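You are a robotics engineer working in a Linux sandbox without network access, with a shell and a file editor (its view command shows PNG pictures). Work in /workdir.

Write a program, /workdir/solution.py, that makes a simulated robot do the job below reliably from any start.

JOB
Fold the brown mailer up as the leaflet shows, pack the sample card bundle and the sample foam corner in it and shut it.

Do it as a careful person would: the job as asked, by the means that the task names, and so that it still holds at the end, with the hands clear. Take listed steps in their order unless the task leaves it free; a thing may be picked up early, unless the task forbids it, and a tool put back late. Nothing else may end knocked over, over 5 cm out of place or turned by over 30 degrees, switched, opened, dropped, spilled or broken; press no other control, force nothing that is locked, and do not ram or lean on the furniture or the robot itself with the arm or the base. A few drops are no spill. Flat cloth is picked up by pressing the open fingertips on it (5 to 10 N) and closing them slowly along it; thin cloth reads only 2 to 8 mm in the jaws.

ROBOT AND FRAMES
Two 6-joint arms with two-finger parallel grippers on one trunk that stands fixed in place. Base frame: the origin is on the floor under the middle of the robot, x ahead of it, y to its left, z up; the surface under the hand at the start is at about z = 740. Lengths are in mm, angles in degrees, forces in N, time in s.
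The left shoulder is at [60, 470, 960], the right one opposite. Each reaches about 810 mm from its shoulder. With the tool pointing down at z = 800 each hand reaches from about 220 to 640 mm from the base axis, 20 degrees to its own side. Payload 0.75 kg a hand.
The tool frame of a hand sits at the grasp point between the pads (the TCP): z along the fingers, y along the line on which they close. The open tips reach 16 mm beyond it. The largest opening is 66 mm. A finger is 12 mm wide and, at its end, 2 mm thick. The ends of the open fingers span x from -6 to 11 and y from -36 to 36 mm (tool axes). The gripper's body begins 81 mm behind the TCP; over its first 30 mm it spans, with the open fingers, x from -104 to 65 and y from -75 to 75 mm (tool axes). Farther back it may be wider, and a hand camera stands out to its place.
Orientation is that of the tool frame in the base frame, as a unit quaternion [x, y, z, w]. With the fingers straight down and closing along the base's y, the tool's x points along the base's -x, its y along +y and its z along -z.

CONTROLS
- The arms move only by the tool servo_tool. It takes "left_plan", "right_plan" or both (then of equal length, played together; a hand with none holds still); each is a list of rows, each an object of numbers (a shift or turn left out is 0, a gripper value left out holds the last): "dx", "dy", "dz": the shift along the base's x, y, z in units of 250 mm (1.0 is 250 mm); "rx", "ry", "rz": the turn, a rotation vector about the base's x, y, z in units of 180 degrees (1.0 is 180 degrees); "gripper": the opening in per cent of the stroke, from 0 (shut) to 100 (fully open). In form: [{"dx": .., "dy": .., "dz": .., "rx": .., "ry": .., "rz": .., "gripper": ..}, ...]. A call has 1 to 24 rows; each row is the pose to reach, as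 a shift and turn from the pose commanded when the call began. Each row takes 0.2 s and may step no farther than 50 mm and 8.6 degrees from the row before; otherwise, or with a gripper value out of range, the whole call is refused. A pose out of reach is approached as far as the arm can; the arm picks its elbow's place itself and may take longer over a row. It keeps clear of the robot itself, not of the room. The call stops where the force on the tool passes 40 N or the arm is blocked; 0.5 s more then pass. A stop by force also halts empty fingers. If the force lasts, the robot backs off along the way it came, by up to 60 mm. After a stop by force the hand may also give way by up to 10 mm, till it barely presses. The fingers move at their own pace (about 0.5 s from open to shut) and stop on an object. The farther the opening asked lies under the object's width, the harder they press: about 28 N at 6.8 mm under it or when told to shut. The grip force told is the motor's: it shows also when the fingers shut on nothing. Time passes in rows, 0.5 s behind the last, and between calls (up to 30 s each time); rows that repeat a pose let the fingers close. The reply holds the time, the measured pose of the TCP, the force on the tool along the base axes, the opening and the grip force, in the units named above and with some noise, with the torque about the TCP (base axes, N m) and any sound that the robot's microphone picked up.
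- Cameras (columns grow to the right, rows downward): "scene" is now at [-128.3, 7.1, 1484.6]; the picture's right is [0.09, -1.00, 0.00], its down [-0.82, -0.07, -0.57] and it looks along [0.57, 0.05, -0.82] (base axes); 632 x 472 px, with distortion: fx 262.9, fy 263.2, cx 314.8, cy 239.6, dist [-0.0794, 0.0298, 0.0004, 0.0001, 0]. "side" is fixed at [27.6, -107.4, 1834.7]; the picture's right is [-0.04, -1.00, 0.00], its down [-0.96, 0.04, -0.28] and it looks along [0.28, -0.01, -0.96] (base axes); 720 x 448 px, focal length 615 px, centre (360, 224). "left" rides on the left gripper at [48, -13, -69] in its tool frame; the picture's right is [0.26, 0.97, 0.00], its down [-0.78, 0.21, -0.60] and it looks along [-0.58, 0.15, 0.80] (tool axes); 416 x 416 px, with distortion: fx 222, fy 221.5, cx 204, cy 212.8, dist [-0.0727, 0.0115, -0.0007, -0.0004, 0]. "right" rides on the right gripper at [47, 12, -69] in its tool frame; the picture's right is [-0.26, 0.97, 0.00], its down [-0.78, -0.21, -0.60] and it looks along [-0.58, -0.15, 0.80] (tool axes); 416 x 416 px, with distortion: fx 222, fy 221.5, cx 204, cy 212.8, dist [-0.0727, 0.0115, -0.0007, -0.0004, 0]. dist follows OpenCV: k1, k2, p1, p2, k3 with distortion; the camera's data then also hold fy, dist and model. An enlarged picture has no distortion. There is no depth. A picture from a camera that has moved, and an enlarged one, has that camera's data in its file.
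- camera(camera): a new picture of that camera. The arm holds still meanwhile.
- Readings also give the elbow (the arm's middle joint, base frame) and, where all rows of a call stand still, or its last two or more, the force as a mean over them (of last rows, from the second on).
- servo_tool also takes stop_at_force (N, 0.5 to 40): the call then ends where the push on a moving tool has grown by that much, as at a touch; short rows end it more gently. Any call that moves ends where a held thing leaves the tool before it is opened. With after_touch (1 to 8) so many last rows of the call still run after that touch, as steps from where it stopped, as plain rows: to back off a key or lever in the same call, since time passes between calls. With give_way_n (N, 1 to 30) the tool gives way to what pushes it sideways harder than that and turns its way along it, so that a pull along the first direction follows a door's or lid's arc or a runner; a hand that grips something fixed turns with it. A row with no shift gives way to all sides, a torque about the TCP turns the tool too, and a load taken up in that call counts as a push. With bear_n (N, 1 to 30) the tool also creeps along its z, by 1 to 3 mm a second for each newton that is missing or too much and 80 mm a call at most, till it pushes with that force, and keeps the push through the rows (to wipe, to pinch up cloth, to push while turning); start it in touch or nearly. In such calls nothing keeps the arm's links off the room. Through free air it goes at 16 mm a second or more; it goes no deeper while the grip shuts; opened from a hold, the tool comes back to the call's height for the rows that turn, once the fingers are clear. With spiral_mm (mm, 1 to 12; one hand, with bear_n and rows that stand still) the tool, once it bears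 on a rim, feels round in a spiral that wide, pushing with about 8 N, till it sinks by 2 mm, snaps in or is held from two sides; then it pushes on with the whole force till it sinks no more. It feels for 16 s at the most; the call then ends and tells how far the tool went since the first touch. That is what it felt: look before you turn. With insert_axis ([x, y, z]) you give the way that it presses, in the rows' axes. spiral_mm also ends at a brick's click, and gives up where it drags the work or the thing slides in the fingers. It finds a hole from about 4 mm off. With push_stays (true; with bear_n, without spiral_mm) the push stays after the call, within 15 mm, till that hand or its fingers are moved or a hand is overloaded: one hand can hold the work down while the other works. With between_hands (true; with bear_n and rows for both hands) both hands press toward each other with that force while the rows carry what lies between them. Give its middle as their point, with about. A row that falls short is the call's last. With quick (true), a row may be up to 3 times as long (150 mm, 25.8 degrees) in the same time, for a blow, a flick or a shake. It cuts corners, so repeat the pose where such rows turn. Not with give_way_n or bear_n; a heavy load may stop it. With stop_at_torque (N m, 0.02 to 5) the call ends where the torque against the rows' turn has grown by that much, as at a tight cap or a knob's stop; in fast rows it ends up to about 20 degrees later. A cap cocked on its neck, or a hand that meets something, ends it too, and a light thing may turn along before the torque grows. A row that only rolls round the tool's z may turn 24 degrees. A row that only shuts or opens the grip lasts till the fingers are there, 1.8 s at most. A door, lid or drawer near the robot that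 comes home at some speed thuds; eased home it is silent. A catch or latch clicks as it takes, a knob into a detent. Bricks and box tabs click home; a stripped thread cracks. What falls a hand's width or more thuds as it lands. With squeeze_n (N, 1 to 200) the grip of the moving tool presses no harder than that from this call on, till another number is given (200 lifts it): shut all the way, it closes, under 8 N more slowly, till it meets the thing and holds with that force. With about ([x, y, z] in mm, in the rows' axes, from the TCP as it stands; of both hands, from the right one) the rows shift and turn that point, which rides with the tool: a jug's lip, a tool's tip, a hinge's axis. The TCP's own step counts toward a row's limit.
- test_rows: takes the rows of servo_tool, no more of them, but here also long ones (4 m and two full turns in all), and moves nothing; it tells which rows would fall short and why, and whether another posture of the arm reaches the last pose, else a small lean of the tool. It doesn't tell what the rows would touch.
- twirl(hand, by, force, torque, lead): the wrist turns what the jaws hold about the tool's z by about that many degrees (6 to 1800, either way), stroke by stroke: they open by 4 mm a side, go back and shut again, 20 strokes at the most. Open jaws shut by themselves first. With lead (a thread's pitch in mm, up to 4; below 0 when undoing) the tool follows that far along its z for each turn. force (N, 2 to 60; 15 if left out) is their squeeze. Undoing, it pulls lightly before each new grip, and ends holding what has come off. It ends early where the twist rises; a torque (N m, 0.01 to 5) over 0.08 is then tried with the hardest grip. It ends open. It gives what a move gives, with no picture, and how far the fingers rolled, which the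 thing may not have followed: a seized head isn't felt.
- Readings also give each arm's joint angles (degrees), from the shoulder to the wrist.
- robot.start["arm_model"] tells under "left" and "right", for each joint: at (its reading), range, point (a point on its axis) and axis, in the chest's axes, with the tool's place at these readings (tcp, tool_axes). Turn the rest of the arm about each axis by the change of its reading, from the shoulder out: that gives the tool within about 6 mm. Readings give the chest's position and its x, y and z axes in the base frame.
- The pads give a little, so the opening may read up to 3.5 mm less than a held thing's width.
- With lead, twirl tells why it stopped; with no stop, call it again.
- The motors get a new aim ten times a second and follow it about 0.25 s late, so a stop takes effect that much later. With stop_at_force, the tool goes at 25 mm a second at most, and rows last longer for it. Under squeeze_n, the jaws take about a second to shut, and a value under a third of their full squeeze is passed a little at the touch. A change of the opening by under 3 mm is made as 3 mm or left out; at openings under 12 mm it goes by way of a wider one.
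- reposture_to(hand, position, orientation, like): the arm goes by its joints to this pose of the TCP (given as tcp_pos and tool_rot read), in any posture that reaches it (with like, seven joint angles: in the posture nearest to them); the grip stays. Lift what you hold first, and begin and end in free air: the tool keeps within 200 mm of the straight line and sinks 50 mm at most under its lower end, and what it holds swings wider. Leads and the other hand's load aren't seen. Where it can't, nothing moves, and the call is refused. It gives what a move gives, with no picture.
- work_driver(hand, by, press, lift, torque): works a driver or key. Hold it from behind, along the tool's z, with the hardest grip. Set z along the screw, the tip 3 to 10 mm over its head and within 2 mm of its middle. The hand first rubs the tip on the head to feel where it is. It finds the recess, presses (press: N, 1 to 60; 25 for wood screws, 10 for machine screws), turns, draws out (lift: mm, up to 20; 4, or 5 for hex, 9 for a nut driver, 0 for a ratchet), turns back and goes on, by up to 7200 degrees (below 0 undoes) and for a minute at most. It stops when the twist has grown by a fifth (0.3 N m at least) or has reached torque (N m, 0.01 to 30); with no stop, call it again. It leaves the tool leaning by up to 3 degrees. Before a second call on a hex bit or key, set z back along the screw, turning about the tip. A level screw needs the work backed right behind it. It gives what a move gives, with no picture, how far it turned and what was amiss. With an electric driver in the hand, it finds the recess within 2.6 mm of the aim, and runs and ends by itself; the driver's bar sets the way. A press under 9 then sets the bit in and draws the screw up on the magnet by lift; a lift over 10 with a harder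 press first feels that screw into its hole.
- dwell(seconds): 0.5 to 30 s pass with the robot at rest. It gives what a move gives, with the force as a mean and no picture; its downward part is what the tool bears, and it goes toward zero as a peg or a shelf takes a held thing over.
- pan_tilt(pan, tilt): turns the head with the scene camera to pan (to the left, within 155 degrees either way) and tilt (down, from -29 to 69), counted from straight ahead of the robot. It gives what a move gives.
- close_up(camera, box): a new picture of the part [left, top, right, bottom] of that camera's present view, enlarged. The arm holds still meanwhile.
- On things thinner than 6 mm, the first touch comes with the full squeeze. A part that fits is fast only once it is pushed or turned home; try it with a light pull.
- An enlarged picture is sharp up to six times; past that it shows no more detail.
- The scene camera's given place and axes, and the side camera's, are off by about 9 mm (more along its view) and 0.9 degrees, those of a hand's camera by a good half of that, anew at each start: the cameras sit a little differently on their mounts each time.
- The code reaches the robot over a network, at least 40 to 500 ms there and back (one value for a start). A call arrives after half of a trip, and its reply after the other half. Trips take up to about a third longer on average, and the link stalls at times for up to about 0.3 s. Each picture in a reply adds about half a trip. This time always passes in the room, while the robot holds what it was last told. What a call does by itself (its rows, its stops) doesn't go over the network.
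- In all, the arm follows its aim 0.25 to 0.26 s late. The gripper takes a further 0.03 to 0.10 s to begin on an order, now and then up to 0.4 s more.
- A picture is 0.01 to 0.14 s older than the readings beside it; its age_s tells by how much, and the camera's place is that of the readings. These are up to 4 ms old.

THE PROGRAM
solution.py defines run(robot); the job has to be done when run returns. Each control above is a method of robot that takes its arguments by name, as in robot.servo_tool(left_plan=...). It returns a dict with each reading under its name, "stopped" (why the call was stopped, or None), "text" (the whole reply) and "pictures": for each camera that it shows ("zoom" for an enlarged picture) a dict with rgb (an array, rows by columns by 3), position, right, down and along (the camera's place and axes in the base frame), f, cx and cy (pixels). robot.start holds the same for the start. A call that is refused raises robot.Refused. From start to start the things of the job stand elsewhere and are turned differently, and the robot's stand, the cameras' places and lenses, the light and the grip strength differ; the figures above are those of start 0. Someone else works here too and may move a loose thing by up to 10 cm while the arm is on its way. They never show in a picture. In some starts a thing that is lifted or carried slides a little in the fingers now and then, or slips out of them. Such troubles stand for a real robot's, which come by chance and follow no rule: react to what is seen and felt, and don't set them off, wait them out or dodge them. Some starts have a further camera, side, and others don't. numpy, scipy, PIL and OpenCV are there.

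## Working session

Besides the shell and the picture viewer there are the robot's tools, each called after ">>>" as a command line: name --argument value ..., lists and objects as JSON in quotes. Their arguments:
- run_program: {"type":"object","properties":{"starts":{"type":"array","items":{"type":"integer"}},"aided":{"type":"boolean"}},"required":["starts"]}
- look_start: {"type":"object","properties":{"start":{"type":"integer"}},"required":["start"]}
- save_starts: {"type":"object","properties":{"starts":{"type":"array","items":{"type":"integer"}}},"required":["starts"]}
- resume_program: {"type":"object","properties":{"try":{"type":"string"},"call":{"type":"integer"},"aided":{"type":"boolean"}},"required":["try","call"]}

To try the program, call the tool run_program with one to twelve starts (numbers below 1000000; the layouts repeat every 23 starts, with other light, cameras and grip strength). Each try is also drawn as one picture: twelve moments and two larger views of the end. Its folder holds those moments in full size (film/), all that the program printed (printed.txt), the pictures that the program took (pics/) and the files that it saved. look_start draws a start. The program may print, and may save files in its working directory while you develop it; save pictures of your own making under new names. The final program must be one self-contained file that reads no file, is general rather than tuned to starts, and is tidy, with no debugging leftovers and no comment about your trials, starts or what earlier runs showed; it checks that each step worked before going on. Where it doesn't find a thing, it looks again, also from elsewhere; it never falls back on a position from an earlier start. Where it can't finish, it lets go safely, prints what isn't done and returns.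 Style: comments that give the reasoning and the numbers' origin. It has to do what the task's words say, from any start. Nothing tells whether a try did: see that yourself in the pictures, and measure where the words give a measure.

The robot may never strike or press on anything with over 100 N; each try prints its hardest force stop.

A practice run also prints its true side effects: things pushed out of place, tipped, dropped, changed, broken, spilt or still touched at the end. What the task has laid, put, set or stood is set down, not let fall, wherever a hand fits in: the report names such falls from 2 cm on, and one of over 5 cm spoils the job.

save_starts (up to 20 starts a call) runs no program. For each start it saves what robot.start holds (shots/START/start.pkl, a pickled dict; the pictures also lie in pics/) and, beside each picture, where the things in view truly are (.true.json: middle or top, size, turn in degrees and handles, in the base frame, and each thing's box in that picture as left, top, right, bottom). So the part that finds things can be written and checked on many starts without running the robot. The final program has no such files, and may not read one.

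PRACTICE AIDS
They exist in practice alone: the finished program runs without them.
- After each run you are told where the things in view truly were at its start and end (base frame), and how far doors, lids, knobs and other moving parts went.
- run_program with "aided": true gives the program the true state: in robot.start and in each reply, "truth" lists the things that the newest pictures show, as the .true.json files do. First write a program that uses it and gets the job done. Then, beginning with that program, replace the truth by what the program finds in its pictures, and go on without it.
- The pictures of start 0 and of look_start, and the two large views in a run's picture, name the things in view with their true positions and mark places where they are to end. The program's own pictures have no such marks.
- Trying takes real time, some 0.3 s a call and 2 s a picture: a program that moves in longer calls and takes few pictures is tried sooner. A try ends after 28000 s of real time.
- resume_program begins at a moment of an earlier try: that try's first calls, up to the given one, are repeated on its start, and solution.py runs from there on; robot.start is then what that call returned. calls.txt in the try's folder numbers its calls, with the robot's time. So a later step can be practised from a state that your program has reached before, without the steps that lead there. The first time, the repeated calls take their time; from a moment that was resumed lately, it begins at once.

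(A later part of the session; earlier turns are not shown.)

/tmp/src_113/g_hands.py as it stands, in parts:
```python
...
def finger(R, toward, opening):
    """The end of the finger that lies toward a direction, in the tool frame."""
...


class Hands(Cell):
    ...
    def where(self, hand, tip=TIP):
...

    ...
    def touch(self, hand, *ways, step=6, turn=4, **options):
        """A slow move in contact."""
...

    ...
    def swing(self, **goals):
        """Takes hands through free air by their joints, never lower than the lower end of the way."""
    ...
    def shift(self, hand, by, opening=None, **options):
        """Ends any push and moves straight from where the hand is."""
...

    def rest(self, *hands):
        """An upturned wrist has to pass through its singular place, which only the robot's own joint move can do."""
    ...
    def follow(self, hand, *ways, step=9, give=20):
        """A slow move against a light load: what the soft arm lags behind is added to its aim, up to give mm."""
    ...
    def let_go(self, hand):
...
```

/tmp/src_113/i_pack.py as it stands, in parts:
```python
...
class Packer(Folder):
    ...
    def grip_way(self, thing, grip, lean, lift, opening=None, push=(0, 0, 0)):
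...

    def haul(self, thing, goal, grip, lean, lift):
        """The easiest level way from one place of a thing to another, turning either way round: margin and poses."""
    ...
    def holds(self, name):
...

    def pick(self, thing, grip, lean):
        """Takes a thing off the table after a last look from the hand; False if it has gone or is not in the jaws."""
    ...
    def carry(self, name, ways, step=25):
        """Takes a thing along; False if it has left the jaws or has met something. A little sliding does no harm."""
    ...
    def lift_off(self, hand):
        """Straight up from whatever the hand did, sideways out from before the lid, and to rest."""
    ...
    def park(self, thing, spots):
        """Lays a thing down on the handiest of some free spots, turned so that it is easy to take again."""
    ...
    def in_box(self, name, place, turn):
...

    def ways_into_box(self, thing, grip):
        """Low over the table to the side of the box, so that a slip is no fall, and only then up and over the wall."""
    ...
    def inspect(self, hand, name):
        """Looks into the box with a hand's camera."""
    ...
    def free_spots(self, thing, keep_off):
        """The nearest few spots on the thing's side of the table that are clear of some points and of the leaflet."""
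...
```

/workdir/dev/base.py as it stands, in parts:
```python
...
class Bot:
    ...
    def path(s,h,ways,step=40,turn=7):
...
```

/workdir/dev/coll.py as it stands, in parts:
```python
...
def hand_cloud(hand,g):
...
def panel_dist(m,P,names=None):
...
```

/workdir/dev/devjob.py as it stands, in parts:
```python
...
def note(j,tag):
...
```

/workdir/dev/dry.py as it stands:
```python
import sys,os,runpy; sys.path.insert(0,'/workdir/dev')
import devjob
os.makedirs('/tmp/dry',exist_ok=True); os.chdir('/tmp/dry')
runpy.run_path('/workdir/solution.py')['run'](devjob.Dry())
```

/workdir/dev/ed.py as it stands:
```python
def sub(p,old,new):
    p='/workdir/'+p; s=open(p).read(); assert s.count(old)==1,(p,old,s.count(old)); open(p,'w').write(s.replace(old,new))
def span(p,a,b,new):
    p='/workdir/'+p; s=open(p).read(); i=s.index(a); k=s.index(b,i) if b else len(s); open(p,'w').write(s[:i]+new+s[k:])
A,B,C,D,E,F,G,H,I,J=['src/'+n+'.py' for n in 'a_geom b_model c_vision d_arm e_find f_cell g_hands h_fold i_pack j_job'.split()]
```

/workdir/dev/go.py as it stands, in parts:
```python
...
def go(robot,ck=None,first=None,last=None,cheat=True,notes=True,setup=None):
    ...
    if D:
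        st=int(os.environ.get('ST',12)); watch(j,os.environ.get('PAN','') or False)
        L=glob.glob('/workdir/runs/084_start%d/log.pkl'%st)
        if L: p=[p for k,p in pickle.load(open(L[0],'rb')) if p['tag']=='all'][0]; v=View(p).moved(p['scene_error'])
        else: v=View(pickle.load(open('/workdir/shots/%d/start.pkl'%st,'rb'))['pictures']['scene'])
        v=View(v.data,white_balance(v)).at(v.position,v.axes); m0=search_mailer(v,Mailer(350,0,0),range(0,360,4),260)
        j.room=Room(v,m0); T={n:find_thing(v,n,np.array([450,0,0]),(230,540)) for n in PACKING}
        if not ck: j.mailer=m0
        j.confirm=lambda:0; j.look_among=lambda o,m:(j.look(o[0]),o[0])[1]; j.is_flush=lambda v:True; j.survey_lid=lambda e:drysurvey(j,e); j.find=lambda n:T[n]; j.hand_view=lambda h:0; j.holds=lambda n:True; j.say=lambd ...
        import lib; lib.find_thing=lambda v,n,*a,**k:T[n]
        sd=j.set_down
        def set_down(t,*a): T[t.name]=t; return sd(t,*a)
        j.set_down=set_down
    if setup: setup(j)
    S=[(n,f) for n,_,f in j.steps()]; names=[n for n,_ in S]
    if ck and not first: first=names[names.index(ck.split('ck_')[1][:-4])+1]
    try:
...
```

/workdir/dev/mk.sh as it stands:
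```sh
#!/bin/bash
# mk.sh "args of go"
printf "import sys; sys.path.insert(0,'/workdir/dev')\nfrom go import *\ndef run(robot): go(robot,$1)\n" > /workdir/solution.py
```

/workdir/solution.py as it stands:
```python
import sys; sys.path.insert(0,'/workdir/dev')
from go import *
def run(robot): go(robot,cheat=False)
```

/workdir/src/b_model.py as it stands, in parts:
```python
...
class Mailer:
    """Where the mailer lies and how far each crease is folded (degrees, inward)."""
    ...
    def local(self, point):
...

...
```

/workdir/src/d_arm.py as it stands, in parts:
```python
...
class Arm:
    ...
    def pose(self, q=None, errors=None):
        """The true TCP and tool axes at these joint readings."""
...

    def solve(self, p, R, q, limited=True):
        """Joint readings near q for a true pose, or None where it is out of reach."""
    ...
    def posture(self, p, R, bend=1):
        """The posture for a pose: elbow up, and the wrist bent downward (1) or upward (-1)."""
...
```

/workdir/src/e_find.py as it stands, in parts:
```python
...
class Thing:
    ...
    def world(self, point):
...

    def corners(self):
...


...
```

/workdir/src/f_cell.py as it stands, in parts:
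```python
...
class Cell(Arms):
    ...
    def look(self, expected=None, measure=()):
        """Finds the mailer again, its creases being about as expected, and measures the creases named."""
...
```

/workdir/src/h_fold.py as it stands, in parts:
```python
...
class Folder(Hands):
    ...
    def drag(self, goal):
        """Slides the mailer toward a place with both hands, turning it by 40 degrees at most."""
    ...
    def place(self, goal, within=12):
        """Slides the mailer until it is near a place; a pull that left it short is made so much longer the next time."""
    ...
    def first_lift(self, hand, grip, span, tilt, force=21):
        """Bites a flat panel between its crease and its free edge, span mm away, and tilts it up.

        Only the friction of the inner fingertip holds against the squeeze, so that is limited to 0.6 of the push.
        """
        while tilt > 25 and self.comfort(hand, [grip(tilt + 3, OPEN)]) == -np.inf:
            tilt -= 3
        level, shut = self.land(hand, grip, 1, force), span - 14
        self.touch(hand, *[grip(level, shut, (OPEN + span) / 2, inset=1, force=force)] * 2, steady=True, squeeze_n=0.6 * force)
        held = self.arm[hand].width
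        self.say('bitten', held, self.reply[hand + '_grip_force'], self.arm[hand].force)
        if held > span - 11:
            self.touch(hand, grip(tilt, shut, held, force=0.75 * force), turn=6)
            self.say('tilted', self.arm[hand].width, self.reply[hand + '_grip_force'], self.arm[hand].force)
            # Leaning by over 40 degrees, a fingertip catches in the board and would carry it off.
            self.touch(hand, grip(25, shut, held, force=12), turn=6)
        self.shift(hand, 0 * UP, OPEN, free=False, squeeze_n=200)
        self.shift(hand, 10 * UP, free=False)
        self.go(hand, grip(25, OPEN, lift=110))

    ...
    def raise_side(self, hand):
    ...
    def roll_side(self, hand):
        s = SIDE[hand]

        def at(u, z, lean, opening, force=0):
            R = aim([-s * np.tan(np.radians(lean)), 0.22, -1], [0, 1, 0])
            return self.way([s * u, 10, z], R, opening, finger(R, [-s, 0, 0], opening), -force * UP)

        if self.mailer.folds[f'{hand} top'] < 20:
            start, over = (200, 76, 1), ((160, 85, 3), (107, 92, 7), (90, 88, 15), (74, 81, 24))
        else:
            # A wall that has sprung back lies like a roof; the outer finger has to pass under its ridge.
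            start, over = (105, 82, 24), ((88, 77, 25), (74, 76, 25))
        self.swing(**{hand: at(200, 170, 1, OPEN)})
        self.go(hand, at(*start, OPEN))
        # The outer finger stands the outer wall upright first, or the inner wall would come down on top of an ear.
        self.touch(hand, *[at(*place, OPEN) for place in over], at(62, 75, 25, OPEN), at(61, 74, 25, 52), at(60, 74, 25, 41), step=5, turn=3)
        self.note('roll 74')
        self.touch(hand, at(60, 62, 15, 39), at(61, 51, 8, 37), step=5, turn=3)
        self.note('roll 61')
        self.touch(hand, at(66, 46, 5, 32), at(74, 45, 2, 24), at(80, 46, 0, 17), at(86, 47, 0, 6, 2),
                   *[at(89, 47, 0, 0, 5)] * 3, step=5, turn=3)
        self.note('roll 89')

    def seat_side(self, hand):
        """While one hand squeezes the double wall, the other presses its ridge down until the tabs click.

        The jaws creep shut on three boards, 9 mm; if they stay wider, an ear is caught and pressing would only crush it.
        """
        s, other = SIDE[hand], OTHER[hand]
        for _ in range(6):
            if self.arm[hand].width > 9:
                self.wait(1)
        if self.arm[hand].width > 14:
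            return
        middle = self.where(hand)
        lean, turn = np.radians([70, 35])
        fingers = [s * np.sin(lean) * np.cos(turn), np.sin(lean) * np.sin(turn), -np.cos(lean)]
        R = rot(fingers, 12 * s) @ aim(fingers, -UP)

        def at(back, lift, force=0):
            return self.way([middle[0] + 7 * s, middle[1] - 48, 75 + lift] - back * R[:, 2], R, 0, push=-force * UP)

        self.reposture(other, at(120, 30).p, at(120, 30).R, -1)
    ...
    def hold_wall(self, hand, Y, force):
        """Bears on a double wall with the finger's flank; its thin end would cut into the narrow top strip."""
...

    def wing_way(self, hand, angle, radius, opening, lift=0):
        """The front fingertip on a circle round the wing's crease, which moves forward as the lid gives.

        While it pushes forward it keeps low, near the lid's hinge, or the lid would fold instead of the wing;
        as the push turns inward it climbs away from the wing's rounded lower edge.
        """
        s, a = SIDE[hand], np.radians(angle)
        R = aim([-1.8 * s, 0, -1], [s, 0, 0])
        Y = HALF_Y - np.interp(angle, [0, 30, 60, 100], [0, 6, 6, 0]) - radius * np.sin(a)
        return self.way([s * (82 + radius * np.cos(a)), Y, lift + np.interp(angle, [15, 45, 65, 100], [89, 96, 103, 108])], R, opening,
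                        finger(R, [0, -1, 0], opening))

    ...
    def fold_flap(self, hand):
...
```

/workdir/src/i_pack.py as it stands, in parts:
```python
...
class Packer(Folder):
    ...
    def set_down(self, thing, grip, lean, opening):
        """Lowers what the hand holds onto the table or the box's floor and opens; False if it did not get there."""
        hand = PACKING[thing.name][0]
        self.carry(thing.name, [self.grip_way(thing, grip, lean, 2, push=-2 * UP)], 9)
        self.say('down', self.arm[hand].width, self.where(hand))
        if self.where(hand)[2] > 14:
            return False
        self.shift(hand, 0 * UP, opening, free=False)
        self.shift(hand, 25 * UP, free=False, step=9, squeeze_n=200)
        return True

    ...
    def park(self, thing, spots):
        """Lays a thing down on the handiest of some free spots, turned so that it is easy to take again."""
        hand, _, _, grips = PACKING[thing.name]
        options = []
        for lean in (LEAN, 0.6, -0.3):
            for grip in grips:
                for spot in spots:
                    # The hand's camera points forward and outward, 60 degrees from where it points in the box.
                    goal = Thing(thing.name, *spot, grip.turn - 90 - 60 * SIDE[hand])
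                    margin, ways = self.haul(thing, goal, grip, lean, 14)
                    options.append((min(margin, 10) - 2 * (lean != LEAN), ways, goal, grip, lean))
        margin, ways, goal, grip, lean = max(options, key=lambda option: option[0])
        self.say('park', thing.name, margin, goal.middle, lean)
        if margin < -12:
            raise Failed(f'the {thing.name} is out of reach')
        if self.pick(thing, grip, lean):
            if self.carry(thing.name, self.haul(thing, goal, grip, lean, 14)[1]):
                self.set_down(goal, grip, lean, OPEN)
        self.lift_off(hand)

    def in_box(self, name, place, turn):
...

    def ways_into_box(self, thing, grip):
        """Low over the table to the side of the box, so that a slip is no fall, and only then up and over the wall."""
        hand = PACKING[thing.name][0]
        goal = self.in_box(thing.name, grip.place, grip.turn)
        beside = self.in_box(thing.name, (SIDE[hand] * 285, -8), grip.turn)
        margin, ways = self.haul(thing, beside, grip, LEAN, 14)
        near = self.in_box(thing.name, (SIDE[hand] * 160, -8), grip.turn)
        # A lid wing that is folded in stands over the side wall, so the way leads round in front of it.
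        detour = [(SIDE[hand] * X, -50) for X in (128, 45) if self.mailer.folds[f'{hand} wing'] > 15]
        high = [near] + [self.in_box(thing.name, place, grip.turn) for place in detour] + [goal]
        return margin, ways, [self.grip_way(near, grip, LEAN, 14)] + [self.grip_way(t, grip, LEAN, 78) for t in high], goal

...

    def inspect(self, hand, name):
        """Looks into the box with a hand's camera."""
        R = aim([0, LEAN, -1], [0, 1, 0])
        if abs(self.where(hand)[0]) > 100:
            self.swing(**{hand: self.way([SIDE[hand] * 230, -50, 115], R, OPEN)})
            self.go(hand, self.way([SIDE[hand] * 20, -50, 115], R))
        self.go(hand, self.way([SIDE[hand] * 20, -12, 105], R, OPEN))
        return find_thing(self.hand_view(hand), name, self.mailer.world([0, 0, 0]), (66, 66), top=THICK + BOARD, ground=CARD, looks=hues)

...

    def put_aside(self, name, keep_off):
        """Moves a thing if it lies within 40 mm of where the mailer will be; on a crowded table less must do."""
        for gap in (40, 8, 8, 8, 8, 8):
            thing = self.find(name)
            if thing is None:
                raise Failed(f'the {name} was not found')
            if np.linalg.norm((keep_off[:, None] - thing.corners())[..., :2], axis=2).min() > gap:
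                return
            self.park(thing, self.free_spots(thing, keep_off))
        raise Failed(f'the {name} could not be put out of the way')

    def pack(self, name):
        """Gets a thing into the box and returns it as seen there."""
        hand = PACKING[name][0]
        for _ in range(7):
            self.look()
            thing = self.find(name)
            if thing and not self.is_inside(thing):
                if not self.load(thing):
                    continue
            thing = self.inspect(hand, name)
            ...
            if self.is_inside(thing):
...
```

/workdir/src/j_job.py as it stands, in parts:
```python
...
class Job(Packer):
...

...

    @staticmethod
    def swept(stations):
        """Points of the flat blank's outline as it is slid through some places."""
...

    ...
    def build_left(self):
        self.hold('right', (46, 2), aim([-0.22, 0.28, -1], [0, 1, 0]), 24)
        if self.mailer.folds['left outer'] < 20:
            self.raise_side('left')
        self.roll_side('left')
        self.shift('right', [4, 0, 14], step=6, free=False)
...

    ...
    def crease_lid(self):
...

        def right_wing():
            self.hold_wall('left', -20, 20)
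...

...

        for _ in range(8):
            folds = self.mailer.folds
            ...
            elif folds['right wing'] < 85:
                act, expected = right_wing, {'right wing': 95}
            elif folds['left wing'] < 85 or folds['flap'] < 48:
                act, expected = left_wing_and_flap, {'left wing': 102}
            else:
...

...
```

```bash
cp -r /workdir/src /tmp/src_114; cat > /tmp/e1.py <<'E'
from ed import *
# ---- wings
span(H,"    def wing_way(","    @staticmethod\n    def lid_spot",'''    def turn_wing(self, hand, to, rest):
        """Grips a wing by its faces and turns it about its crease; False if it was not in the jaws.

        A mere push on a wing that stands out sideways would fold the lid instead.
        """
        s, wing = SIDE[hand], f'{hand} wing'
        now, lid = self.mailer.folds[wing], self.mailer.folds['lid']

        def at(angle, opening, lid=0, back=0):
            bent = self.mailer.but({wing: angle, 'lid': lid})
            tip, beside, above = (bent.on(wing, s * x, y) for x, y in ((102, 175), (137, 175), (137, 195)))
            R = aim(tip - above, beside - tip)
            return self.way(tip - back * R[:, 2], R, opening)

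        self.swing(**{hand: at(now, 50, lid, 120)})
        self.go(hand, at(now, 50, lid), step=20)
        self.touch(hand, *[at(now, 0, lid)] * 3, steady=True)
        self.note('wing gripped')
        gripped = self.arm[hand].width > 1
        if gripped:
            self.touch(hand, *[at(now + part * (to - now), 0, lid * (1 - part)) for part in np.linspace(0, 1, 9)[1:]], turn=6)
            self.note('wing turned')
            self.touch(hand, at(to, 24), at((to + rest) / 2, 34), at(rest, 44), turn=8)
            now, lid = rest, 0
        self.go(hand, at(now, 44, lid), at(now, 44, lid, 90), step=20)
        self.mailer = self.mailer.but({wing: now})
        return gripped

    def wing_way(self, hand, angle, radius, opening, out=0, lift=0):
        """The front fingertip on a circle round the wing's crease, well above the wing's rounded lower edge."""
        s, a = SIDE[hand], np.radians(angle)
        R = aim([-1.8 * s, 0, -1], [s, 0, 0])
        return self.way([s * (82 + radius * np.cos(a) + out), HALF_Y - radius * np.sin(a), 108 + lift], R, opening, finger(R, [0, -1, 0], opening))

    def pinch_wing(self, hand):
        """One finger takes the wing on round while the other stays behind the lid; True if they then pinch the two flat."""
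        def at(*place):
            return self.wing_way(hand, *place)

        self.swing(**{hand: at(40, 36, 48, 120, 75)})
        self.go(hand, at(40, 36, 48, 10), step=25)
        self.follow(hand, at(65, 35, 52), at(85, 35, 54))
        self.note('85')
        self.follow(hand, at(108, 36, 54), at(132, 37, 48))
        self.note('132')
        self.arm[hand].trim = self.arm[hand].trim / 2
        self.touch(hand, at(155, 37, 26), *[at(175, 37, 0)] * 3, step=9)
        self.shift(hand, 0 * UP, free=False)
        self.note('pinched')
        return 3.5 < self.arm[hand].width < 12       # two boards read 6 mm

    def release_wing(self, hand):
        def at(*place):
            return self.wing_way(hand, *place)

        self.arm[hand].trim = np.zeros(3)
        self.touch(hand, at(172, 37, 12), at(150, 40, 32), at(120, 48, 60), at(85, 56, 66, 0, 8), step=14)
        self.go(hand, at(30, 110, 66, 0, 80))

''')
span(J,"        def right_wing():","        for _ in range(8):",'''        def wing(hand):
            self.hold_wall(OTHER[hand], -20, 20)
            # Turned to 110 degrees, a wing springs back to 58.
            if self.mailer.folds[f'{hand} wing'] < 48 and not self.turn_wing(hand, 110, 58):
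                return False
            pinched = self.pinch_wing(hand)
            if pinched and hand == 'left':           # the pinch steadies the lid for its flap
                self.touch('left', Way(*self.arm['left'].pose(), 0, -7 * UP))
                self.let_go('right')
                self.fold_flap('right')
                self.rest('right')
            self.release_wing(hand)
            return pinched

''')
sub(J,"act, expected = right_wing, {'right wing': 95}","act, expected = lambda: wing('right'), {'right wing': 95}")
sub(J,"act, expected = left_wing_and_flap, {'left wing': 102}","act, expected = lambda: wing('left'), {'left wing': 102}")
# ---- left wall
sub(J,'''        if self.mailer.folds['left outer'] < 20:
            self.raise_side('left')
''','''        if self.mailer.folds['left outer'] < 12:
            # The wing, which was bent to lift the lid by, would now be in the wall's way.
            if self.mailer.folds['left wing'] > 6:
                self.turn_wing('left', -14, 0)
            self.raise_side('left')
            self.mailer = self.mailer.but({'left outer': 32})
''')
sub(H,'''            start, over = (200, 76, 1), (''','''            u, _, z = np.abs(self.mailer.on(f'{hand} inner', s * 225.4, 0))      # the free edge
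            start, over = (max(u + 14, 200), min(z - 18, 76), 1), (''')
sub(H,'''        The jaws creep shut on three boards, 9 mm; if they stay wider, an ear is caught and pressing would only crush it.
''','''        The jaws creep shut on three boards, 9 mm. If they stay wider, an ear is caught and pressing would only crush it;
        if they shut further, the wall has been missed.
''')
sub(H,"        if self.arm[hand].width > 14:\n            return\n","        if not 5 < self.arm[hand].width < 14:\n            return\n")
# ---- packing
span(I,"    def ways_into_box(","    def inspect(",'''    def bring(self, thing, goal, grip, lean):
        """Carries a thing low over the table, where a slip is no fall, and lays it down; True if it got there."""
        return (self.pick(thing, grip, lean) and self.carry(thing.name, self.haul(thing, goal, grip, lean, 14)[1])
                and self.set_down(goal, grip, lean, OPEN))

    def load(self, thing):
        """One attempt to lay a thing in the box; True if it was let go there."""
        name = thing.name
        hand, width, _, grips = PACKING[name]
        stops = [(self.in_box(name, (SIDE[hand] * 200, -8), grip.turn), grip) for grip in grips]
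        margin, beside, grip = max(((self.haul(thing, *stop, LEAN, 14)[0], *stop) for stop in stops), key=lambda option: option[0])
        self.say('load', name, margin)
        if margin < -5:
            self.put_clear(thing)
            return False
        # A thing may slide in the jaws on its way, so it is gripped afresh beside the box before it goes over the wall.
        if self.bring(thing, beside, grip, LEAN) and self.pick(beside, grip, LEAN):
            self.look()
            goal = self.in_box(name, grip.place, grip.turn)
            # At this height it clears the wall's 65 mm even if it hangs by its upper edge.
            high = [self.grip_way(place, grip, LEAN, 84) for place in (beside, goal)]
            if self.carry(name, high):
                self.note('over')
                if self.set_down(goal, grip, LEAN, width + 7):
                    self.shift(hand, 75 * UP, step=20)
                    return True
            if self.holds(name):                     # something is in the way: back to the table, so that nothing falls
                self.shift(hand, max(90 - self.where(hand)[2], 0) * UP, free=False)
                self.carry(name, high[:1]) and self.set_down(beside, grip, LEAN, OPEN)
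        self.lift_off(hand)
        return False

''')
sub(I,'''        if self.pick(thing, grip, lean):
            if self.carry(thing.name, self.haul(thing, goal, grip, lean, 14)[1]):
                self.set_down(goal, grip, lean, OPEN)
        self.lift_off(hand)
''','''        self.bring(thing, goal, grip, lean)
        self.lift_off(hand)
''')
sub(I,"        if self.where(hand)[2] > 14:\n","        if self.where(hand)[2] > 19:\n")
sub(I,"            self.shift(hand, 0 * UP, OPEN, free=False, squeeze_n=200)\n            self.shift(hand, (115","            self.shift(hand, 3 * UP, OPEN, free=False, squeeze_n=200)\n            self.shift(hand, (115")
sub(I,"    def put_aside(",'''    def put_clear(self, thing):
        """Lays a thing down well away from the box; if it lies close against that, the box is first slid off it."""
        if np.abs(self.mailer.local(thing.corners())[:, 0]).min() < HALF_X + 35:
            self.drag(Mailer(self.mailer.x, self.mailer.y + 60 * np.sign(self.mailer.y - thing.middle[1]), self.mailer.yaw))
        self.park(thing, self.free_spots(thing, self.for_box.world([[x, y, 0] for x in (-230, 0, 230) for y in (-60, 60)])))

    def put_aside(''')
sub(I,'''        for _ in range(7):
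            self.look()
''','''        for _ in range(7):
            self.look()
            self.place(self.for_box, 25)
''')
E
cd /workdir/dev && PYTHONPATH=. python3 /tmp/e1.py && cat lib.py | head -20; grep -n "def carried" -A8 ../src/*.py; sed -n '/^def fit_lid/,/^def /p' ../src/e_find.py
```

```text
import glob,pickle,sys,time
for _f in sorted(glob.glob('/workdir/src/*.py')): exec(compile(open(_f).read(),_f,'exec'))
np.set_printoptions(precision=1,suppress=True,linewidth=200)
../src/c_vision.py:176:def carried(name):
../src/c_vision.py-177-    """A panel and all that hang on it."""
../src/c_vision.py-178-    names = [name]
../src/c_vision.py-179-    for other, panel in PANELS.items():
../src/c_vision.py-180-        if panel['parent'] in names:
../src/c_vision.py-181-            names.append(other)
../src/c_vision.py-182-    return names
../src/c_vision.py-183-
../src/c_vision.py-184-
def fit_lid(views, box):
    """The folds of the lid and of what hangs on it whose silhouettes agree best with some views."""
    maps = [view.evidence() / view.scale(box) ** 2 for view in views]

    def merit(mailer):
        """In mm^2; where the pictures cannot tell, 2 mm^2 for each degree keep a fold as expected."""
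        agreed = sum(float((view.covered(mailer.outlines()) * evidence).sum()) for view, evidence in zip(views, maps))
        return agreed - 2 * sum(abs(mailer.folds[name] - box.folds[name]) for name in ('flap', 'left wing', 'right wing'))

    best = box
    for lids, flaps in ((range(-12, 91, 6), range(0, 106, 15)), (range(-4, 5, 2), range(-10, 11, 5))):
        lid, flap = (0, 0) if best is box else (best.folds['lid'], best.folds['flap'])
        best = max((best.but({'lid': min(lid + a, 91), 'flap': flap + b}) for a in lids for b in flaps), key=merit)
        for wing in ('left wing', 'right wing'):
            best = max((best.but({wing: angle}) for angle in (box.folds[wing], *range(-20, 71, 10))), key=merit)
    return best


def white_balance(view):
```

```bash
cat > /tmp/e1.py <<'E'
from ed import *
span(I,"    def put_clear(","    def put_aside(","")
sub(I,'''        if margin < -5:
            self.put_clear(thing)
            return False
''','''        crowded = np.abs(self.mailer.local(thing.corners())[:, 0]).min() < HALF_X + 35
        if crowded:                                  # no finger fits between the two, so the box is slid off it
            self.drag(Mailer(self.mailer.x, self.mailer.y + 60 * np.sign(self.mailer.y - thing.middle[1]), self.mailer.yaw))
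        if crowded or margin < -5:
            self.park(thing, self.free_spots(thing, self.for_box.world([[x, y, 0] for x in (-230, 0, 230) for y in (-60, 60)])))
            return False
''')
E
cd /workdir/dev && PYTHONPATH=. python3 /tmp/e1.py; cd /workdir; dev/mk.sh "'114_start0:right',first='left',last='shut',cheat=False"; cat dev/coll.py | head -70; ST=0 PAN=body timeout 500 python3 dev/dry.py 2>&1 | tail -60 | cut -c1-200
```

```text
from lib import *
from scipy.spatial import cKDTree
def boxpts(x,y,z,s=12):
    g=[np.linspace(a,b,max(2,int(abs(b-a)/s)+2)) for a,b in (x,y,z)]; P=np.stack(np.meshgrid(*g,indexing='ij'),-1).reshape(-1,3)
    lo,hi=P.min(0),P.max(0); return P[((P==lo)|(P==hi)).any(1)]
def hand_cloud(hand,g):
    parts={}
    for s,n in ((-1,'f-'),(1,'f+')):
        P=[]
        for d in list(range(0,74,5))+[85,97]:
            w=5.5+0.32*min(d,73)
            P+=[[2.5+x,s*(g/2+y),16-d] for x in np.linspace(-w,w,3+int(w/6)) for y in (0.087*min(d,73),min(1.8+0.43*d,27))]
        parts[n]=np.array(P)
    cy=13*SIDE[hand]
    parts['rail']=boxpts((-25,25),(-77,77),(-110,-81)); parts['cam']=boxpts((30,68),(cy-18,cy+18),(-105,-62))
    parts['d405']=boxpts((-104,-25),(-23,23),(-150,-95)); parts['wrist']=boxpts((-30,30),(-30,30),(-220,-110),18)
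    return parts
def cloud(arm,q,g):
    p,R=arm.pose(q); parts={k:p+v@R.T for k,v in hand_cloud(arm.hand,g).items()}
    _,_,pts,_=arm.chain(q); a,b=pts[2],pts[4]; u=unit(b-a); v=unit(np.cross(u,[0,0.1,1])); w=np.cross(u,v)
    parts['forearm']=np.array([a+(b-a)*t+32*(np.cos(k)*v+np.sin(k)*w) for t in np.linspace(0,1,14) for k in np.arange(0,6.2,0.8)])
    return parts
def boxdist(P,lo,hi):
    d=np.maximum(np.array(lo)-P,P-np.array(hi)); return np.where((d<0).all(1),d.max(1),np.linalg.norm(d.clip(0),axis=1))
def panel_dist(m,P,names=None):
    out={}
    for n,(R,t) in m.placed().items():
        if names and n not in names: continue
        L=(P-t)@R; o=PANELS[n]['outline']; near=(L[:,:2]>o.min(0)-25).all(1)&(L[:,:2]<o.max(0)+25).all(1)&(abs(L[:,2])<25)
        if not near.any(): continue
        c=o.astype(np.float32); d=np.array([max(0,-cv2.pointPolygonTest(c,(float(x),float(y)),True)) for x,y in L[near,:2]])
        out[n]=np.hypot(d,L[near,2]-1.5).min()-1.5
    return out
def audit(j,qs,gs,panels=False):
    C={h:cloud(j.arm[h],qs[h],gs[h]) for h in HANDS}; out={}
    A={h:np.vstack(list(C[h].values())) for h in HANDS}; N={h:np.concatenate([[k]*len(v) for k,v in C[h].items()]) for h in HANDS}
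    d,i=cKDTree(A['left']).query(A['right']); k=d.argmin(); out['arms']=(d[k],N['left'][i[k]]+'/'+N['right'][k],18)
    for h in HANDS:
        d=boxdist(A[h],[-400,-605,-100],[185,605,93]); out[h[0]+' deck']=(d.min(),N[h][d.argmin()],10)
        d=boxdist(A[h]-np.outer(A[h][:,2],[0.21,0,0]),[497,-700,-100],[900,-10,265]); out[h[0]+' leaflet']=(d.min(),N[h][d.argmin()],10)
        k=~np.isin(N[h],['f-','f+']); out[h[0]+' table']=(A[h][k,2].min(),N[h][k][A[h][k,2].argmin()],12)
        out[h[0]+' q5']=(abs(np.degrees(qs[h][4])),'',14); a=j.arm[h]
        lim=np.degrees(np.minimum(qs[h]-a.limits[:,0],a.limits[:,1]-qs[h])); out[h[0]+' lim']=(lim.min(),'j%d'%lim.argmin(),8)
        out[h[0]+' reach']=(np.degrees(np.radians(168.7)-qs[h][2]),'',22)
        if panels and j.mailer:
            for part,P in C[h].items():
                if panels=='body' and part in('f-','f+'): continue
                for n,d in panel_dist(j.mailer,P).items(): out['%s %s:%s'%(h[0],part,n)]=(d,'',6)
    return out
def watch(j,panels='body'):
    play=j.play
    def wrapped(commands,**o):
        worst={}; gs={h:j.arm[h].opening for h in HANDS}
        for i in range(max(map(len,commands.values()))):
            qs={h:j.arm[h].q for h in HANDS}
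            for h,p in commands.items():
                q,g=p[min(i,len(p)-1)]; qs[h]=q+j.arm[h].lag(q,0)-j.arm[h].lead(q,getattr(j,'_push',{}).get(h,j.arm[h].push)); gs[h]=gs[h] if g is None else g
            for k,v in audit(j,qs,gs,panels).items():
                if v[0]<v[2] and (k=='arms' or k[0] in [h[0] for h in commands]) and v[0]<worst.get(k,(1e9,))[0]: worst[k]=v
        s=' '.join('%s=%.0f%s;'%(k,v[0],v[1] and '('+v[1]+')') for k,v in worst.items())
        if s and s!=getattr(watch,'last',''): print('   !',*[('%s:%d'%(f.name,f.lineno)) for f in __import__('traceback').extract_stack() if f.name not in('wrapped','move','wm') and 'workdir' in f.filename and 'dev' not in f.filename][-2:],s)
        watch.last=s
        return play(commands,**o)
    j.play=wrapped
    move=j.move
    def wm(ways,**o):
        j._push={h:(w[-1].push+j.arm[h].push)/2 for h,w in ways.items()}
        return move(ways,**o)
    j.move=wm
class Mock:
   ! raise_side:153 touch:40 l cam:left wing=6;
   ! roll_side:176 touch:40 arms=14(rail/rail);
   ! roll_side:178 touch:40 arms=8(rail/rail);
   ! shift:69 go:36 arms=16(rail/rail);
   ! act:144 seat_side:202 r q5=2;
   ! seat_side:203 go:36 arms=8(rail/rail);
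   ! seat_side:207 touch:40 arms=9(rail/rail);
   ! shift:69 go:36 arms=8(rail/rail);
   ! seat_side:221 go:36 arms=15(d405/f+);
   ! clear:30 rest:78 r q5=1;
== left
    load card bundle 5.52
    load foam corner -0.65
   ! settle:84 go:36 r leaflet=7(rail);
   ! pick:71 touch:40 r leaflet=3(rail);
   ! carry:80 go:36 r leaflet=5(rail);
   ! carry:80 go:36 r deck=7(d405);
   ! shift:69 go:36 r deck=10(d405);
   ! pick:71 touch:40 r deck=7(d405);
== packed
survey {'left wing': 0, 'right wing': 0}
survey {'lid': 4, 'flap': 30}
survey {'lid': 4, 'flap': 30}
survey {'lid': 4, 'flap': 30}
survey {'lid': 4, 'flap': 30}
survey {'lid': 4, 'flap': 30}
survey {'lid': 4, 'flap': 30}
survey {'lid': 4, 'flap': 30}
survey {'lid': 4, 'flap': 30}
FAILED the wings and the flap do not stay folded
FAILED the wings and the flap do not stay folded
```

```bash
cd /workdir; sed -i "s/(SIDE\[hand\] \* 200, -8), grip.turn)/(SIDE[hand] * 200, 0), grip.turn)/" src/i_pack.py; sed -i "s/(a\[0\] in('park','load'))/(a[0] in('park','load','TROUBLE'))/" dev/go.py; ST=0 PAN=body timeout 500 python3 dev/dry.py 2>&1 | awk '/== left/{f=1} f' | head -20 | cut -c1-200
```

```text
== left
    load card bundle 12.19
    load foam corner 6.5
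   ! settle:84 go:36 r leaflet=7(rail);
   ! pick:71 touch:40 r leaflet=3(rail);
   ! carry:80 go:36 r leaflet=5(rail);
== packed
survey {'left wing': 0, 'right wing': 0}
    TROUBLE the right arm does not reach [381. -97. 870.]
survey {'lid': 4, 'flap': 30}
    TROUBLE the right arm does not reach [379. -98. 869.]
survey {'lid': 4, 'flap': 30}
    TROUBLE the right arm does not reach [379. -98. 869.]
survey {'lid': 4, 'flap': 30}
    TROUBLE the right arm does not reach [379. -98. 869.]
survey {'lid': 4, 'flap': 30}
    TROUBLE the right arm does not reach [379. -98. 869.]
survey {'lid': 4, 'flap': 30}
    TROUBLE the right arm does not reach [379. -98. 869.]
survey {'lid': 4, 'flap': 30}
```

```bash
cd /workdir; cat > /tmp/t1.py <<'E'
import sys,pickle; sys.path.insert(0,'/workdir/dev')
from devjob import *
from coll import *
J=pickle.load(open('/workdir/runs/114_start3/ck_packed.pkl','rb'))['job']; j=object.__new__(Job); j.__dict__.update(J)
for hand,s in SIDE.items():
  for lean in (25,32,40,48):
   for bx in (345,395):
    if bx==395 and hand=='right': continue
    j.mailer=Mailer(bx,10,-90,J['mailer'].folds|{'lid':0,'flap':0,'back':90}); arm=j.arm[hand]; q=None; out=[]; worst={}
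    for a in range(-20,116 if bx==345 else 25,5):
        m=j.mailer.but({hand+' wing':a}); t=np.tan(np.radians(lean))
        tip,beside,above=(m.on(hand+' wing',s*x,y) for x,y in ((108,175),(137,175),(108+30*t,205)))
        w=j.way(tip,aim(tip-above,beside-tip),0)
        q=arm.posture(w.p,w.R) if q is None else arm.solve(w.p,w.R,q)
        if q is None: out.append('X%d'%a); break
        if a in(-20,20,60,110): out.append(str(np.round(np.degrees(q[2:])).astype(int)))
        for part,P in hand_cloud(hand,0).items():
            for n,d in panel_dist(m,w.p+P@w.R.T).items():
                if not(part[0]=='f' and 'wing' in n): worst[part+':'+n]=min(worst.get(part+':'+n,99),round(d))
    print(hand,bx,lean,*out,worst)
E
python3 /tmp/t1.py
```

```text
left 345 25 [ 87  28  59 -87] [104  20  35 -41] [105 -17  33  37] [ 84 -28  63  95] {'f-:lid': 14, 'f+:lid': 18, 'f+:flap': 29, 'd405:flap': 14, 'f-:flap': 13, 'rail:flap': 4}
left 395 25 [ 73  26  66 -87] [ 93  20  40 -44] {'f-:lid': 20, 'f+:lid': 20, 'f+:flap': 35, 'd405:flap': 27, 'f-:flap': 35}
left 345 32 [ 89  37  59 -95] [109  34  28 -56] [111 -31  25  50] [ 85 -36  63 102] {'f-:lid': 17, 'f+:lid': 18, 'd405:flap': 22, 'f-:flap': 20, 'f+:flap': 35, 'rail:flap': 15}
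left 395 32 [ 76  35  65 -94] [ 99  33  33 -57] {'f-:lid': 20, 'f+:lid': 20, 'd405:flap': 42}
left 345 40 [  91   47   60 -104] [115  61  23 -83] [117 -60  18  81] [ 87 -45  64 110] {'f-:lid': 17, 'f+:lid': 18}
left 395 40 [  78   44   66 -101] [105  54  28 -79] {'f-:lid': 20, 'f+:lid': 20}
left 345 48 [  93   56   62 -113] [ 120   91   24 -114] X45 {'f-:lid': 21, 'f+:lid': 21}
left 395 48 [  79   53   68 -109] [ 110   80   28 -105] {'f-:lid': 21, 'f+:lid': 21}
right 345 25 [ 85  28  57 -86] [102  19  34 -39] [102 -17  33  37] [ 79 -27  63  93] {'f-:lid': 18, 'f-:flap': 29, 'f+:lid': 14, 'd405:flap': 14, 'f+:flap': 13, 'rail:flap': 4}
right 345 32 [ 87  37  56 -94] [108  32  26 -52] [108 -30  25  50] [ 81 -35  64 100] {'f-:lid': 18, 'f+:lid': 17, 'd405:flap': 22, 'f+:flap': 20, 'f-:flap': 35, 'rail:flap': 15}
right 345 40 [  90   48   57 -104] [114  58  20 -79] [114 -57  18  78] [ 82 -43  65 107] {'f-:lid': 18, 'f+:lid': 17}
right 345 48 [  92   57   59 -113] [ 119   92   20 -114] X40 {'f-:lid': 21, 'f+:lid': 21}
```

```bash
cd /workdir; sed -i "s/((102, 175), (137, 175), (137, 195))/((108, 175), (137, 175), (126, 205))/" src/h_fold.py; ST=0 PAN=body timeout 500 python3 dev/dry.py 2>&1 | awk '/== packed/{f=1} f' | head -40 | cut -c1-200
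```

```text
== packed
survey {'left wing': 0, 'right wing': 0}
survey {'right wing': 95}
survey {'left wing': 102, 'flap': 64}
== wings
   ! follow:96 touch:40 r cam:flap=-0;
   ! follow:96 touch:40 r cam:flap=3; r rail:flap=4;
   ! follow:96 touch:40 r rail:flap=-1;
   ! shut_lid:512 touch:40 r rail:flap=-1; r wrist:flap=4;
   ! shut_lid:514 touch:40 r rail:flap=-1;
   ! shut_lid:520 touch:40 r rail:flap=-1;
   ! shut_lid:521 go:36 r rail:flap=3;
survey {'flap': 30, 'lid': 45}
survey {'lid': 4, 'flap': 30}
survey {'left wing': 102, 'flap': 64}
   ! follow:96 touch:40 r cam:flap=3;
   ! follow:96 touch:40 r cam:flap=-1;
   ! follow:96 touch:40 r rail:flap=0; r cam:flap=5;
   ! follow:96 touch:40 r rail:flap=-1;
   ! shut_lid:512 touch:40 r rail:flap=-1; r rail:lid=1; r d405:flap=0; r wrist:flap=1;
   ! shut_lid:514 touch:40 r rail:lid=4; r rail:flap=-1; r d405:flap=3; r wrist:flap=-1;
   ! shut_lid:520 touch:40 r rail:flap=-1; r wrist:flap=1;
survey {'flap': 92, 'lid': 78}
survey {'flap': 90, 'lid': 90}
== shut
DONE
```

```bash
cd /workdir; dev/mk.sh "cheat=False"; cat solution.py
```

```text
import sys; sys.path.insert(0,'/workdir/dev')
from go import *
def run(robot): go(robot,cheat=False)
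```

>>> run_program --starts '[0,3,4,8,10,22,12,15,18,21,13,16]' --aided true

```text
start 0: the program ran to its end; ended at 1314 s after 804 calls; force stops 2, the hardest at 44 N; side effects: none; picture: runs/115_start0/film.png
truly, at the start (base frame, mm): brown mailer middle [289.0, -76.0, 741.0], turned -112.0 degrees; sample card bundle middle [326.0, 258.0, 748.0], turned 141.0 degrees; brown mailer inside top [293.0, -77.0, 743.0], turned -112.0 degrees; sample foam corner middle [416.0, -374.0, 748.0], turned 79.0 degrees; brown mailer left wall top middle [348.0, 72.0, 741.0], turned to 0.0 degrees (shut 90.0, open 0.0); brown mailer left outer wall middle [335.0, 40.0, 741.0], turned to -0.0 degrees (shut 90.0, open 0.0); brown mailer left inner wall middle [361.0, 104.0, 741.0], turned to 0.0 degrees (shut 90.0, open 0.0); brown mailer left back ear middle [412.0, -2.0, 741.0], turned to 0.0 degrees (shut 90.0, open 0.0); brown mailer left front ear middle [251.0, 63.0, 741.0], turned to -0.0 degrees (shut 90.0, open 0.0); brown mailer back wall middle [371.0, -109.0, 741.0], turned to -0.0 degrees (shut 90.0, open 0.0); brown mailer front wall middle [207.0, -43.0, 741.0], turned to 0.0 degrees (shut 90.0, open 0.0); brown mailer left lid wing middle [490.0, -44.0, 741.0], turned to 0.0 degrees (shut 90.0, open 0.0); brown mailer right back ear middle [326.0, -215.0, 741.0], turned to 0.0 degrees (shut 90.0, open 0.0); brown mailer right lid wing middle [412.0, -239.0, 741.0], turned to 0.0 degrees (shut 90.0, open 0.0); brown mailer lid middle [451.0, -141.0, 741.0], turned to -0.0 degrees (shut 90.0, open 0.0); brown mailer right outer wall middle [242.0, -192.0, 741.0], turned to -0.0 degrees (shut 90.0, open 0.0)
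truly, at the end (base frame, mm): brown mailer middle [354.0, 16.0, 741.0], turned -89.0 degrees; sample card bundle middle [354.0, 53.0, 751.0], turned -92.0 degrees; brown mailer inside top [358.0, 16.0, 743.0], turned -89.0 degrees; sample foam corner middle [361.0, -21.0, 751.0], turned -180.0 degrees; brown mailer left wall top middle [353.0, 106.0, 804.0], turned to 93.9 degrees (shut 90.0, open 0.0); brown mailer left outer wall middle [353.0, 110.0, 773.0], turned to 89.6 degrees (shut 90.0, open 0.0); brown mailer left front ear middle [321.0, 106.0, 772.0], turned to 89.5 degrees (shut 90.0, open 0.0); brown mailer left inner wall middle [353.0, 102.0, 773.0], turned to 85.4 degrees (shut 90.0, open 0.0); brown mailer right wall top middle [355.0, -74.0, 804.0], turned to 94.0 degrees (shut 90.0, open 0.0); brown mailer left back ear middle [384.0, 106.0, 771.0], turned to 89.5 degrees (shut 90.0, open 0.0); brown mailer left lid wing middle [354.0, 93.0, 780.0], turned to 103.2 degrees (shut 90.0, open 0.0); mailer leaflet middle [656.0, -430.0, 873.0], turned -90.0 degrees; brown mailer right outer wall middle [355.0, -77.0, 773.0], turned to 89.6 degrees (shut 90.0, open 0.0); brown mailer right front ear middle [323.0, -74.0, 772.0], turned to 89.5 degrees (shut 90.0, open 0.0); brown mailer right inner wall middle [355.0, -70.0, 773.0], turned to 85.3 degrees (shut 90.0, open 0.0); brown mailer right lid wing middle [356.0, -64.0, 779.0], turned to 93.8 degrees (shut 90.0, open 0.0)
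truly, parts that move: brown mailer left wall top turns from 90 (shut) to 0 (open) degrees: 0 at the start, -3.4 to 95 on the way, 93.9 at the end; brown mailer left outer wall turns from 90 (shut) to 0 (open) degrees: -0 at the start, -0.1 to 90.5 on the way, 89.6 at the end; brown mailer left inner wall turns from 90 (shut) to 0 (open) degrees: 0 at the start, 0 to 136.5 on the way, 85.4 at the end; brown mailer left back ear turns from 90 (shut) to 0 (open) degrees: 0 at the start, -3.4 to 154.4 on the way, 89.5 at the end; brown mailer left front ear turns from 90 (shut) to 0 (open) degrees: -0 at the start, -73.5 to 167.9 on the way, 89.5 at the end; brown mailer back wall turns from 90 (shut) to 0 (open) degrees: -0 at the start, -0.1 to 124.9 on the way, 91 at the end; brown mailer front wall turns from 90 (shut) to 0 (open) degrees: 0 at the start, -0.4 to 160.7 on the way, 89.4 at the end; brown mailer left lid wing turns from 90 (shut) to 0 (open) degrees: 0 at the start, -13.9 to 172 on the way, 103.2 at the end
DONE

start 3: the program ran to its end; ended at 1349 s after 762 calls; force stops 1, the hardest at 40 N; side effects: none; picture: runs/115_start3/film.png
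truly, at the start (base frame, mm): brown mailer middle [372.0, 7.0, 741.0], turned -53.0 degrees; sample card bundle middle [593.0, 298.0, 748.0], turned -44.0 degrees; brown mailer inside top [375.0, 9.0, 743.0], turned -53.0 degrees; sample foam corner middle [356.0, -371.0, 748.0], turned -116.0 degrees; brown mailer right front ear middle [372.0, -137.0, 741.0], turned to -0.0 degrees (shut 90.0, open 0.0); brown mailer front wall middle [302.0, -46.0, 741.0], turned to 0.0 degrees (shut 90.0, open 0.0); brown mailer right outer wall middle [448.0, -93.0, 741.0], turned to -0.0 degrees (shut 90.0, open 0.0); brown mailer right wall top middle [469.0, -120.0, 741.0], turned to 0.0 degrees (shut 90.0, open 0.0); brown mailer right inner wall middle [489.0, -148.0, 741.0], turned to 0.0 degrees (shut 90.0, open 0.0); brown mailer left front ear middle [234.0, 46.0, 741.0], turned to -0.0 degrees (shut 90.0, open 0.0); brown mailer right back ear middle [511.0, -32.0, 741.0], turned to 0.0 degrees (shut 90.0, open 0.0); brown mailer back wall middle [442.0, 60.0, 741.0], turned to -0.0 degrees (shut 90.0, open 0.0); brown mailer left outer wall middle [297.0, 107.0, 741.0], turned to -0.0 degrees (shut 90.0, open 0.0); brown mailer left wall top middle [276.0, 135.0, 741.0], turned to 0.0 degrees (shut 90.0, open 0.0)
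truly, at the end (base frame, mm): brown mailer middle [334.0, 4.0, 741.0], turned -91.0 degrees; sample card bundle middle [338.0, 43.0, 751.0], turned -92.0 degrees; brown mailer inside top [338.0, 4.0, 743.0], turned -91.0 degrees; sample foam corner middle [324.0, -33.0, 751.0], turned -92.0 degrees; brown mailer left wall top middle [335.0, 95.0, 804.0], turned to 93.9 degrees (shut 90.0, open 0.0); brown mailer right wall top middle [332.0, -86.0, 804.0], turned to 94.1 degrees (shut 90.0, open 0.0); brown mailer left outer wall middle [335.0, 98.0, 773.0], turned to 89.6 degrees (shut 90.0, open 0.0); brown mailer left front ear middle [303.0, 95.0, 772.0], turned to 89.5 degrees (shut 90.0, open 0.0); brown mailer right outer wall middle [332.0, -89.0, 773.0], turned to 89.6 degrees (shut 90.0, open 0.0); brown mailer left inner wall middle [335.0, 91.0, 773.0], turned to 85.5 degrees (shut 90.0, open 0.0); brown mailer right front ear middle [300.0, -85.0, 772.0], turned to 89.5 degrees (shut 90.0, open 0.0); brown mailer left back ear middle [366.0, 94.0, 771.0], turned to 89.5 degrees (shut 90.0, open 0.0); brown mailer right inner wall middle [332.0, -82.0, 773.0], turned to 85.2 degrees (shut 90.0, open 0.0); brown mailer left lid wing middle [336.0, 81.0, 780.0], turned to 103.3 degrees (shut 90.0, open 0.0); brown mailer right back ear middle [363.0, -86.0, 771.0], turned to 89.5 degrees (shut 90.0, open 0.0); brown mailer right lid wing middle [333.0, -76.0, 779.0], turned to 94.6 degrees (shut 90.0, open 0.0)
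truly, parts that move: brown mailer right front ear turns from 90 (shut) to 0 (open) degrees: -0 at the start, -64.2 to 167.7 on the way, 89.5 at the end; brown mailer front wall turns from 90 (shut) to 0 (open) degrees: 0 at the start, 0 to 158 on the way, 89.3 at the end; brown mailer right outer wall turns from 90 (shut) to 0 (open) degrees: -0 at the start, -0 to 90.5 on the way, 89.6 at the end; brown mailer right wall top turns from 90 (shut) to 0 (open) degrees: 0 at the start, -0.8 to 95.1 on the way, 94.1 at the end; brown mailer right inner wall turns from 90 (shut) to 0 (open) degrees: 0 at the start, 0 to 130.3 on the way, 85.2 at the end; brown mailer left front ear turns from 90 (shut) to 0 (open) degrees: -0 at the start, -64.2 to 167 on the way, 89.5 at the end; brown mailer right back ear turns from 90 (shut) to 0 (open) degrees: 0 at the start, -3.2 to 158.8 on the way, 89.5 at the end; brown mailer back wall turns from 90 (shut) to 0 (open) degrees: -0 at the start, -0.5 to 128.5 on the way, 91.1 at the end
DONE

start 4: the program ran to its end; ended at 1309 s after 764 calls; force stops 0; side effects: none; picture: runs/115_start4/film.png
truly, at the start (base frame, mm): brown mailer middle [354.0, 116.0, 741.0], turned -79.0 degrees; sample card bundle middle [606.0, 333.0, 748.0], turned -4.0 degrees; brown mailer inside top [358.0, 117.0, 743.0], turned -79.0 degrees; sample foam corner middle [311.0, -274.0, 748.0], turned -94.0 degrees; brown mailer right front ear middle [290.0, -13.0, 741.0], turned to -0.0 degrees (shut 90.0, open 0.0); brown mailer right wall top middle [384.0, -41.0, 741.0], turned to 0.0 degrees (shut 90.0, open 0.0); brown mailer right outer wall middle [377.0, -7.0, 741.0], turned to -0.0 degrees (shut 90.0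, open 0.0); brown mailer right inner wall middle [390.0, -75.0, 741.0], turned to 0.0 degrees (shut 90.0, open 0.0); brown mailer front wall middle [268.0, 100.0, 741.0], turned to 0.0 degrees (shut 90.0, open 0.0); brown mailer right back ear middle [460.0, 19.0, 741.0], turned to 0.0 degrees (shut 90.0, open 0.0); brown mailer left back ear middle [418.0, 245.0, 741.0], turned to 0.0 degrees (shut 90.0, open 0.0); brown mailer left outer wall middle [331.0, 239.0, 741.0], turned to -0.0 degrees (shut 90.0, open 0.0); brown mailer left wall top middle [324.0, 273.0, 741.0], turned to 0.0 degrees (shut 90.0, open 0.0); brown mailer left inner wall middle [318.0, 307.0, 741.0], turned to 0.0 degrees (shut 90.0, open 0.0); brown mailer left lid wing middle [506.0, 252.0, 741.0], turned to 0.0 degrees (shut 90.0, open 0.0); brown mailer back wall middle [441.0, 132.0, 741.0], turned to -0.0 degrees (shut 90.0, open 0.0)
truly, at the end (base frame, mm): brown mailer middle [347.0, 5.0, 741.0], turned -90.0 degrees; sample card bundle middle [346.0, 43.0, 751.0], turned -90.0 degrees; brown mailer inside top [351.0, 5.0, 743.0], turned -90.0 degrees; sample foam corner middle [342.0, -29.0, 751.0], turned -90.0 degrees; brown mailer left wall top middle [347.0, 95.0, 804.0], turned to 94.1 degrees (shut 90.0, open 0.0); brown mailer right wall top middle [348.0, -86.0, 804.0], turned to 94.0 degrees (shut 90.0, open 0.0); brown mailer left outer wall middle [347.0, 98.0, 773.0], turned to 89.6 degrees (shut 90.0, open 0.0); brown mailer left front ear middle [315.0, 94.0, 772.0], turned to 89.5 degrees (shut 90.0, open 0.0); brown mailer right outer wall middle [348.0, -89.0, 773.0], turned to 89.6 degrees (shut 90.0, open 0.0); brown mailer right front ear middle [316.0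, -86.0, 772.0], turned to 89.5 degrees (shut 90.0, open 0.0); brown mailer left inner wall middle [347.0, 91.0, 773.0], turned to 85.2 degrees (shut 90.0, open 0.0); brown mailer left back ear middle [378.0, 95.0, 771.0], turned to 89.5 degrees (shut 90.0, open 0.0); brown mailer right inner wall middle [348.0, -82.0, 773.0], turned to 85.3 degrees (shut 90.0, open 0.0); brown mailer left lid wing middle [348.0, 81.0, 780.0], turned to 103.3 degrees (shut 90.0, open 0.0); brown mailer right lid wing middle [349.0, -76.0, 779.0], turned to 94.1 degrees (shut 90.0, open 0.0); brown mailer right back ear middle [379.0, -85.0, 771.0], turned to 89.5 degrees (shut 90.0, open 0.0)
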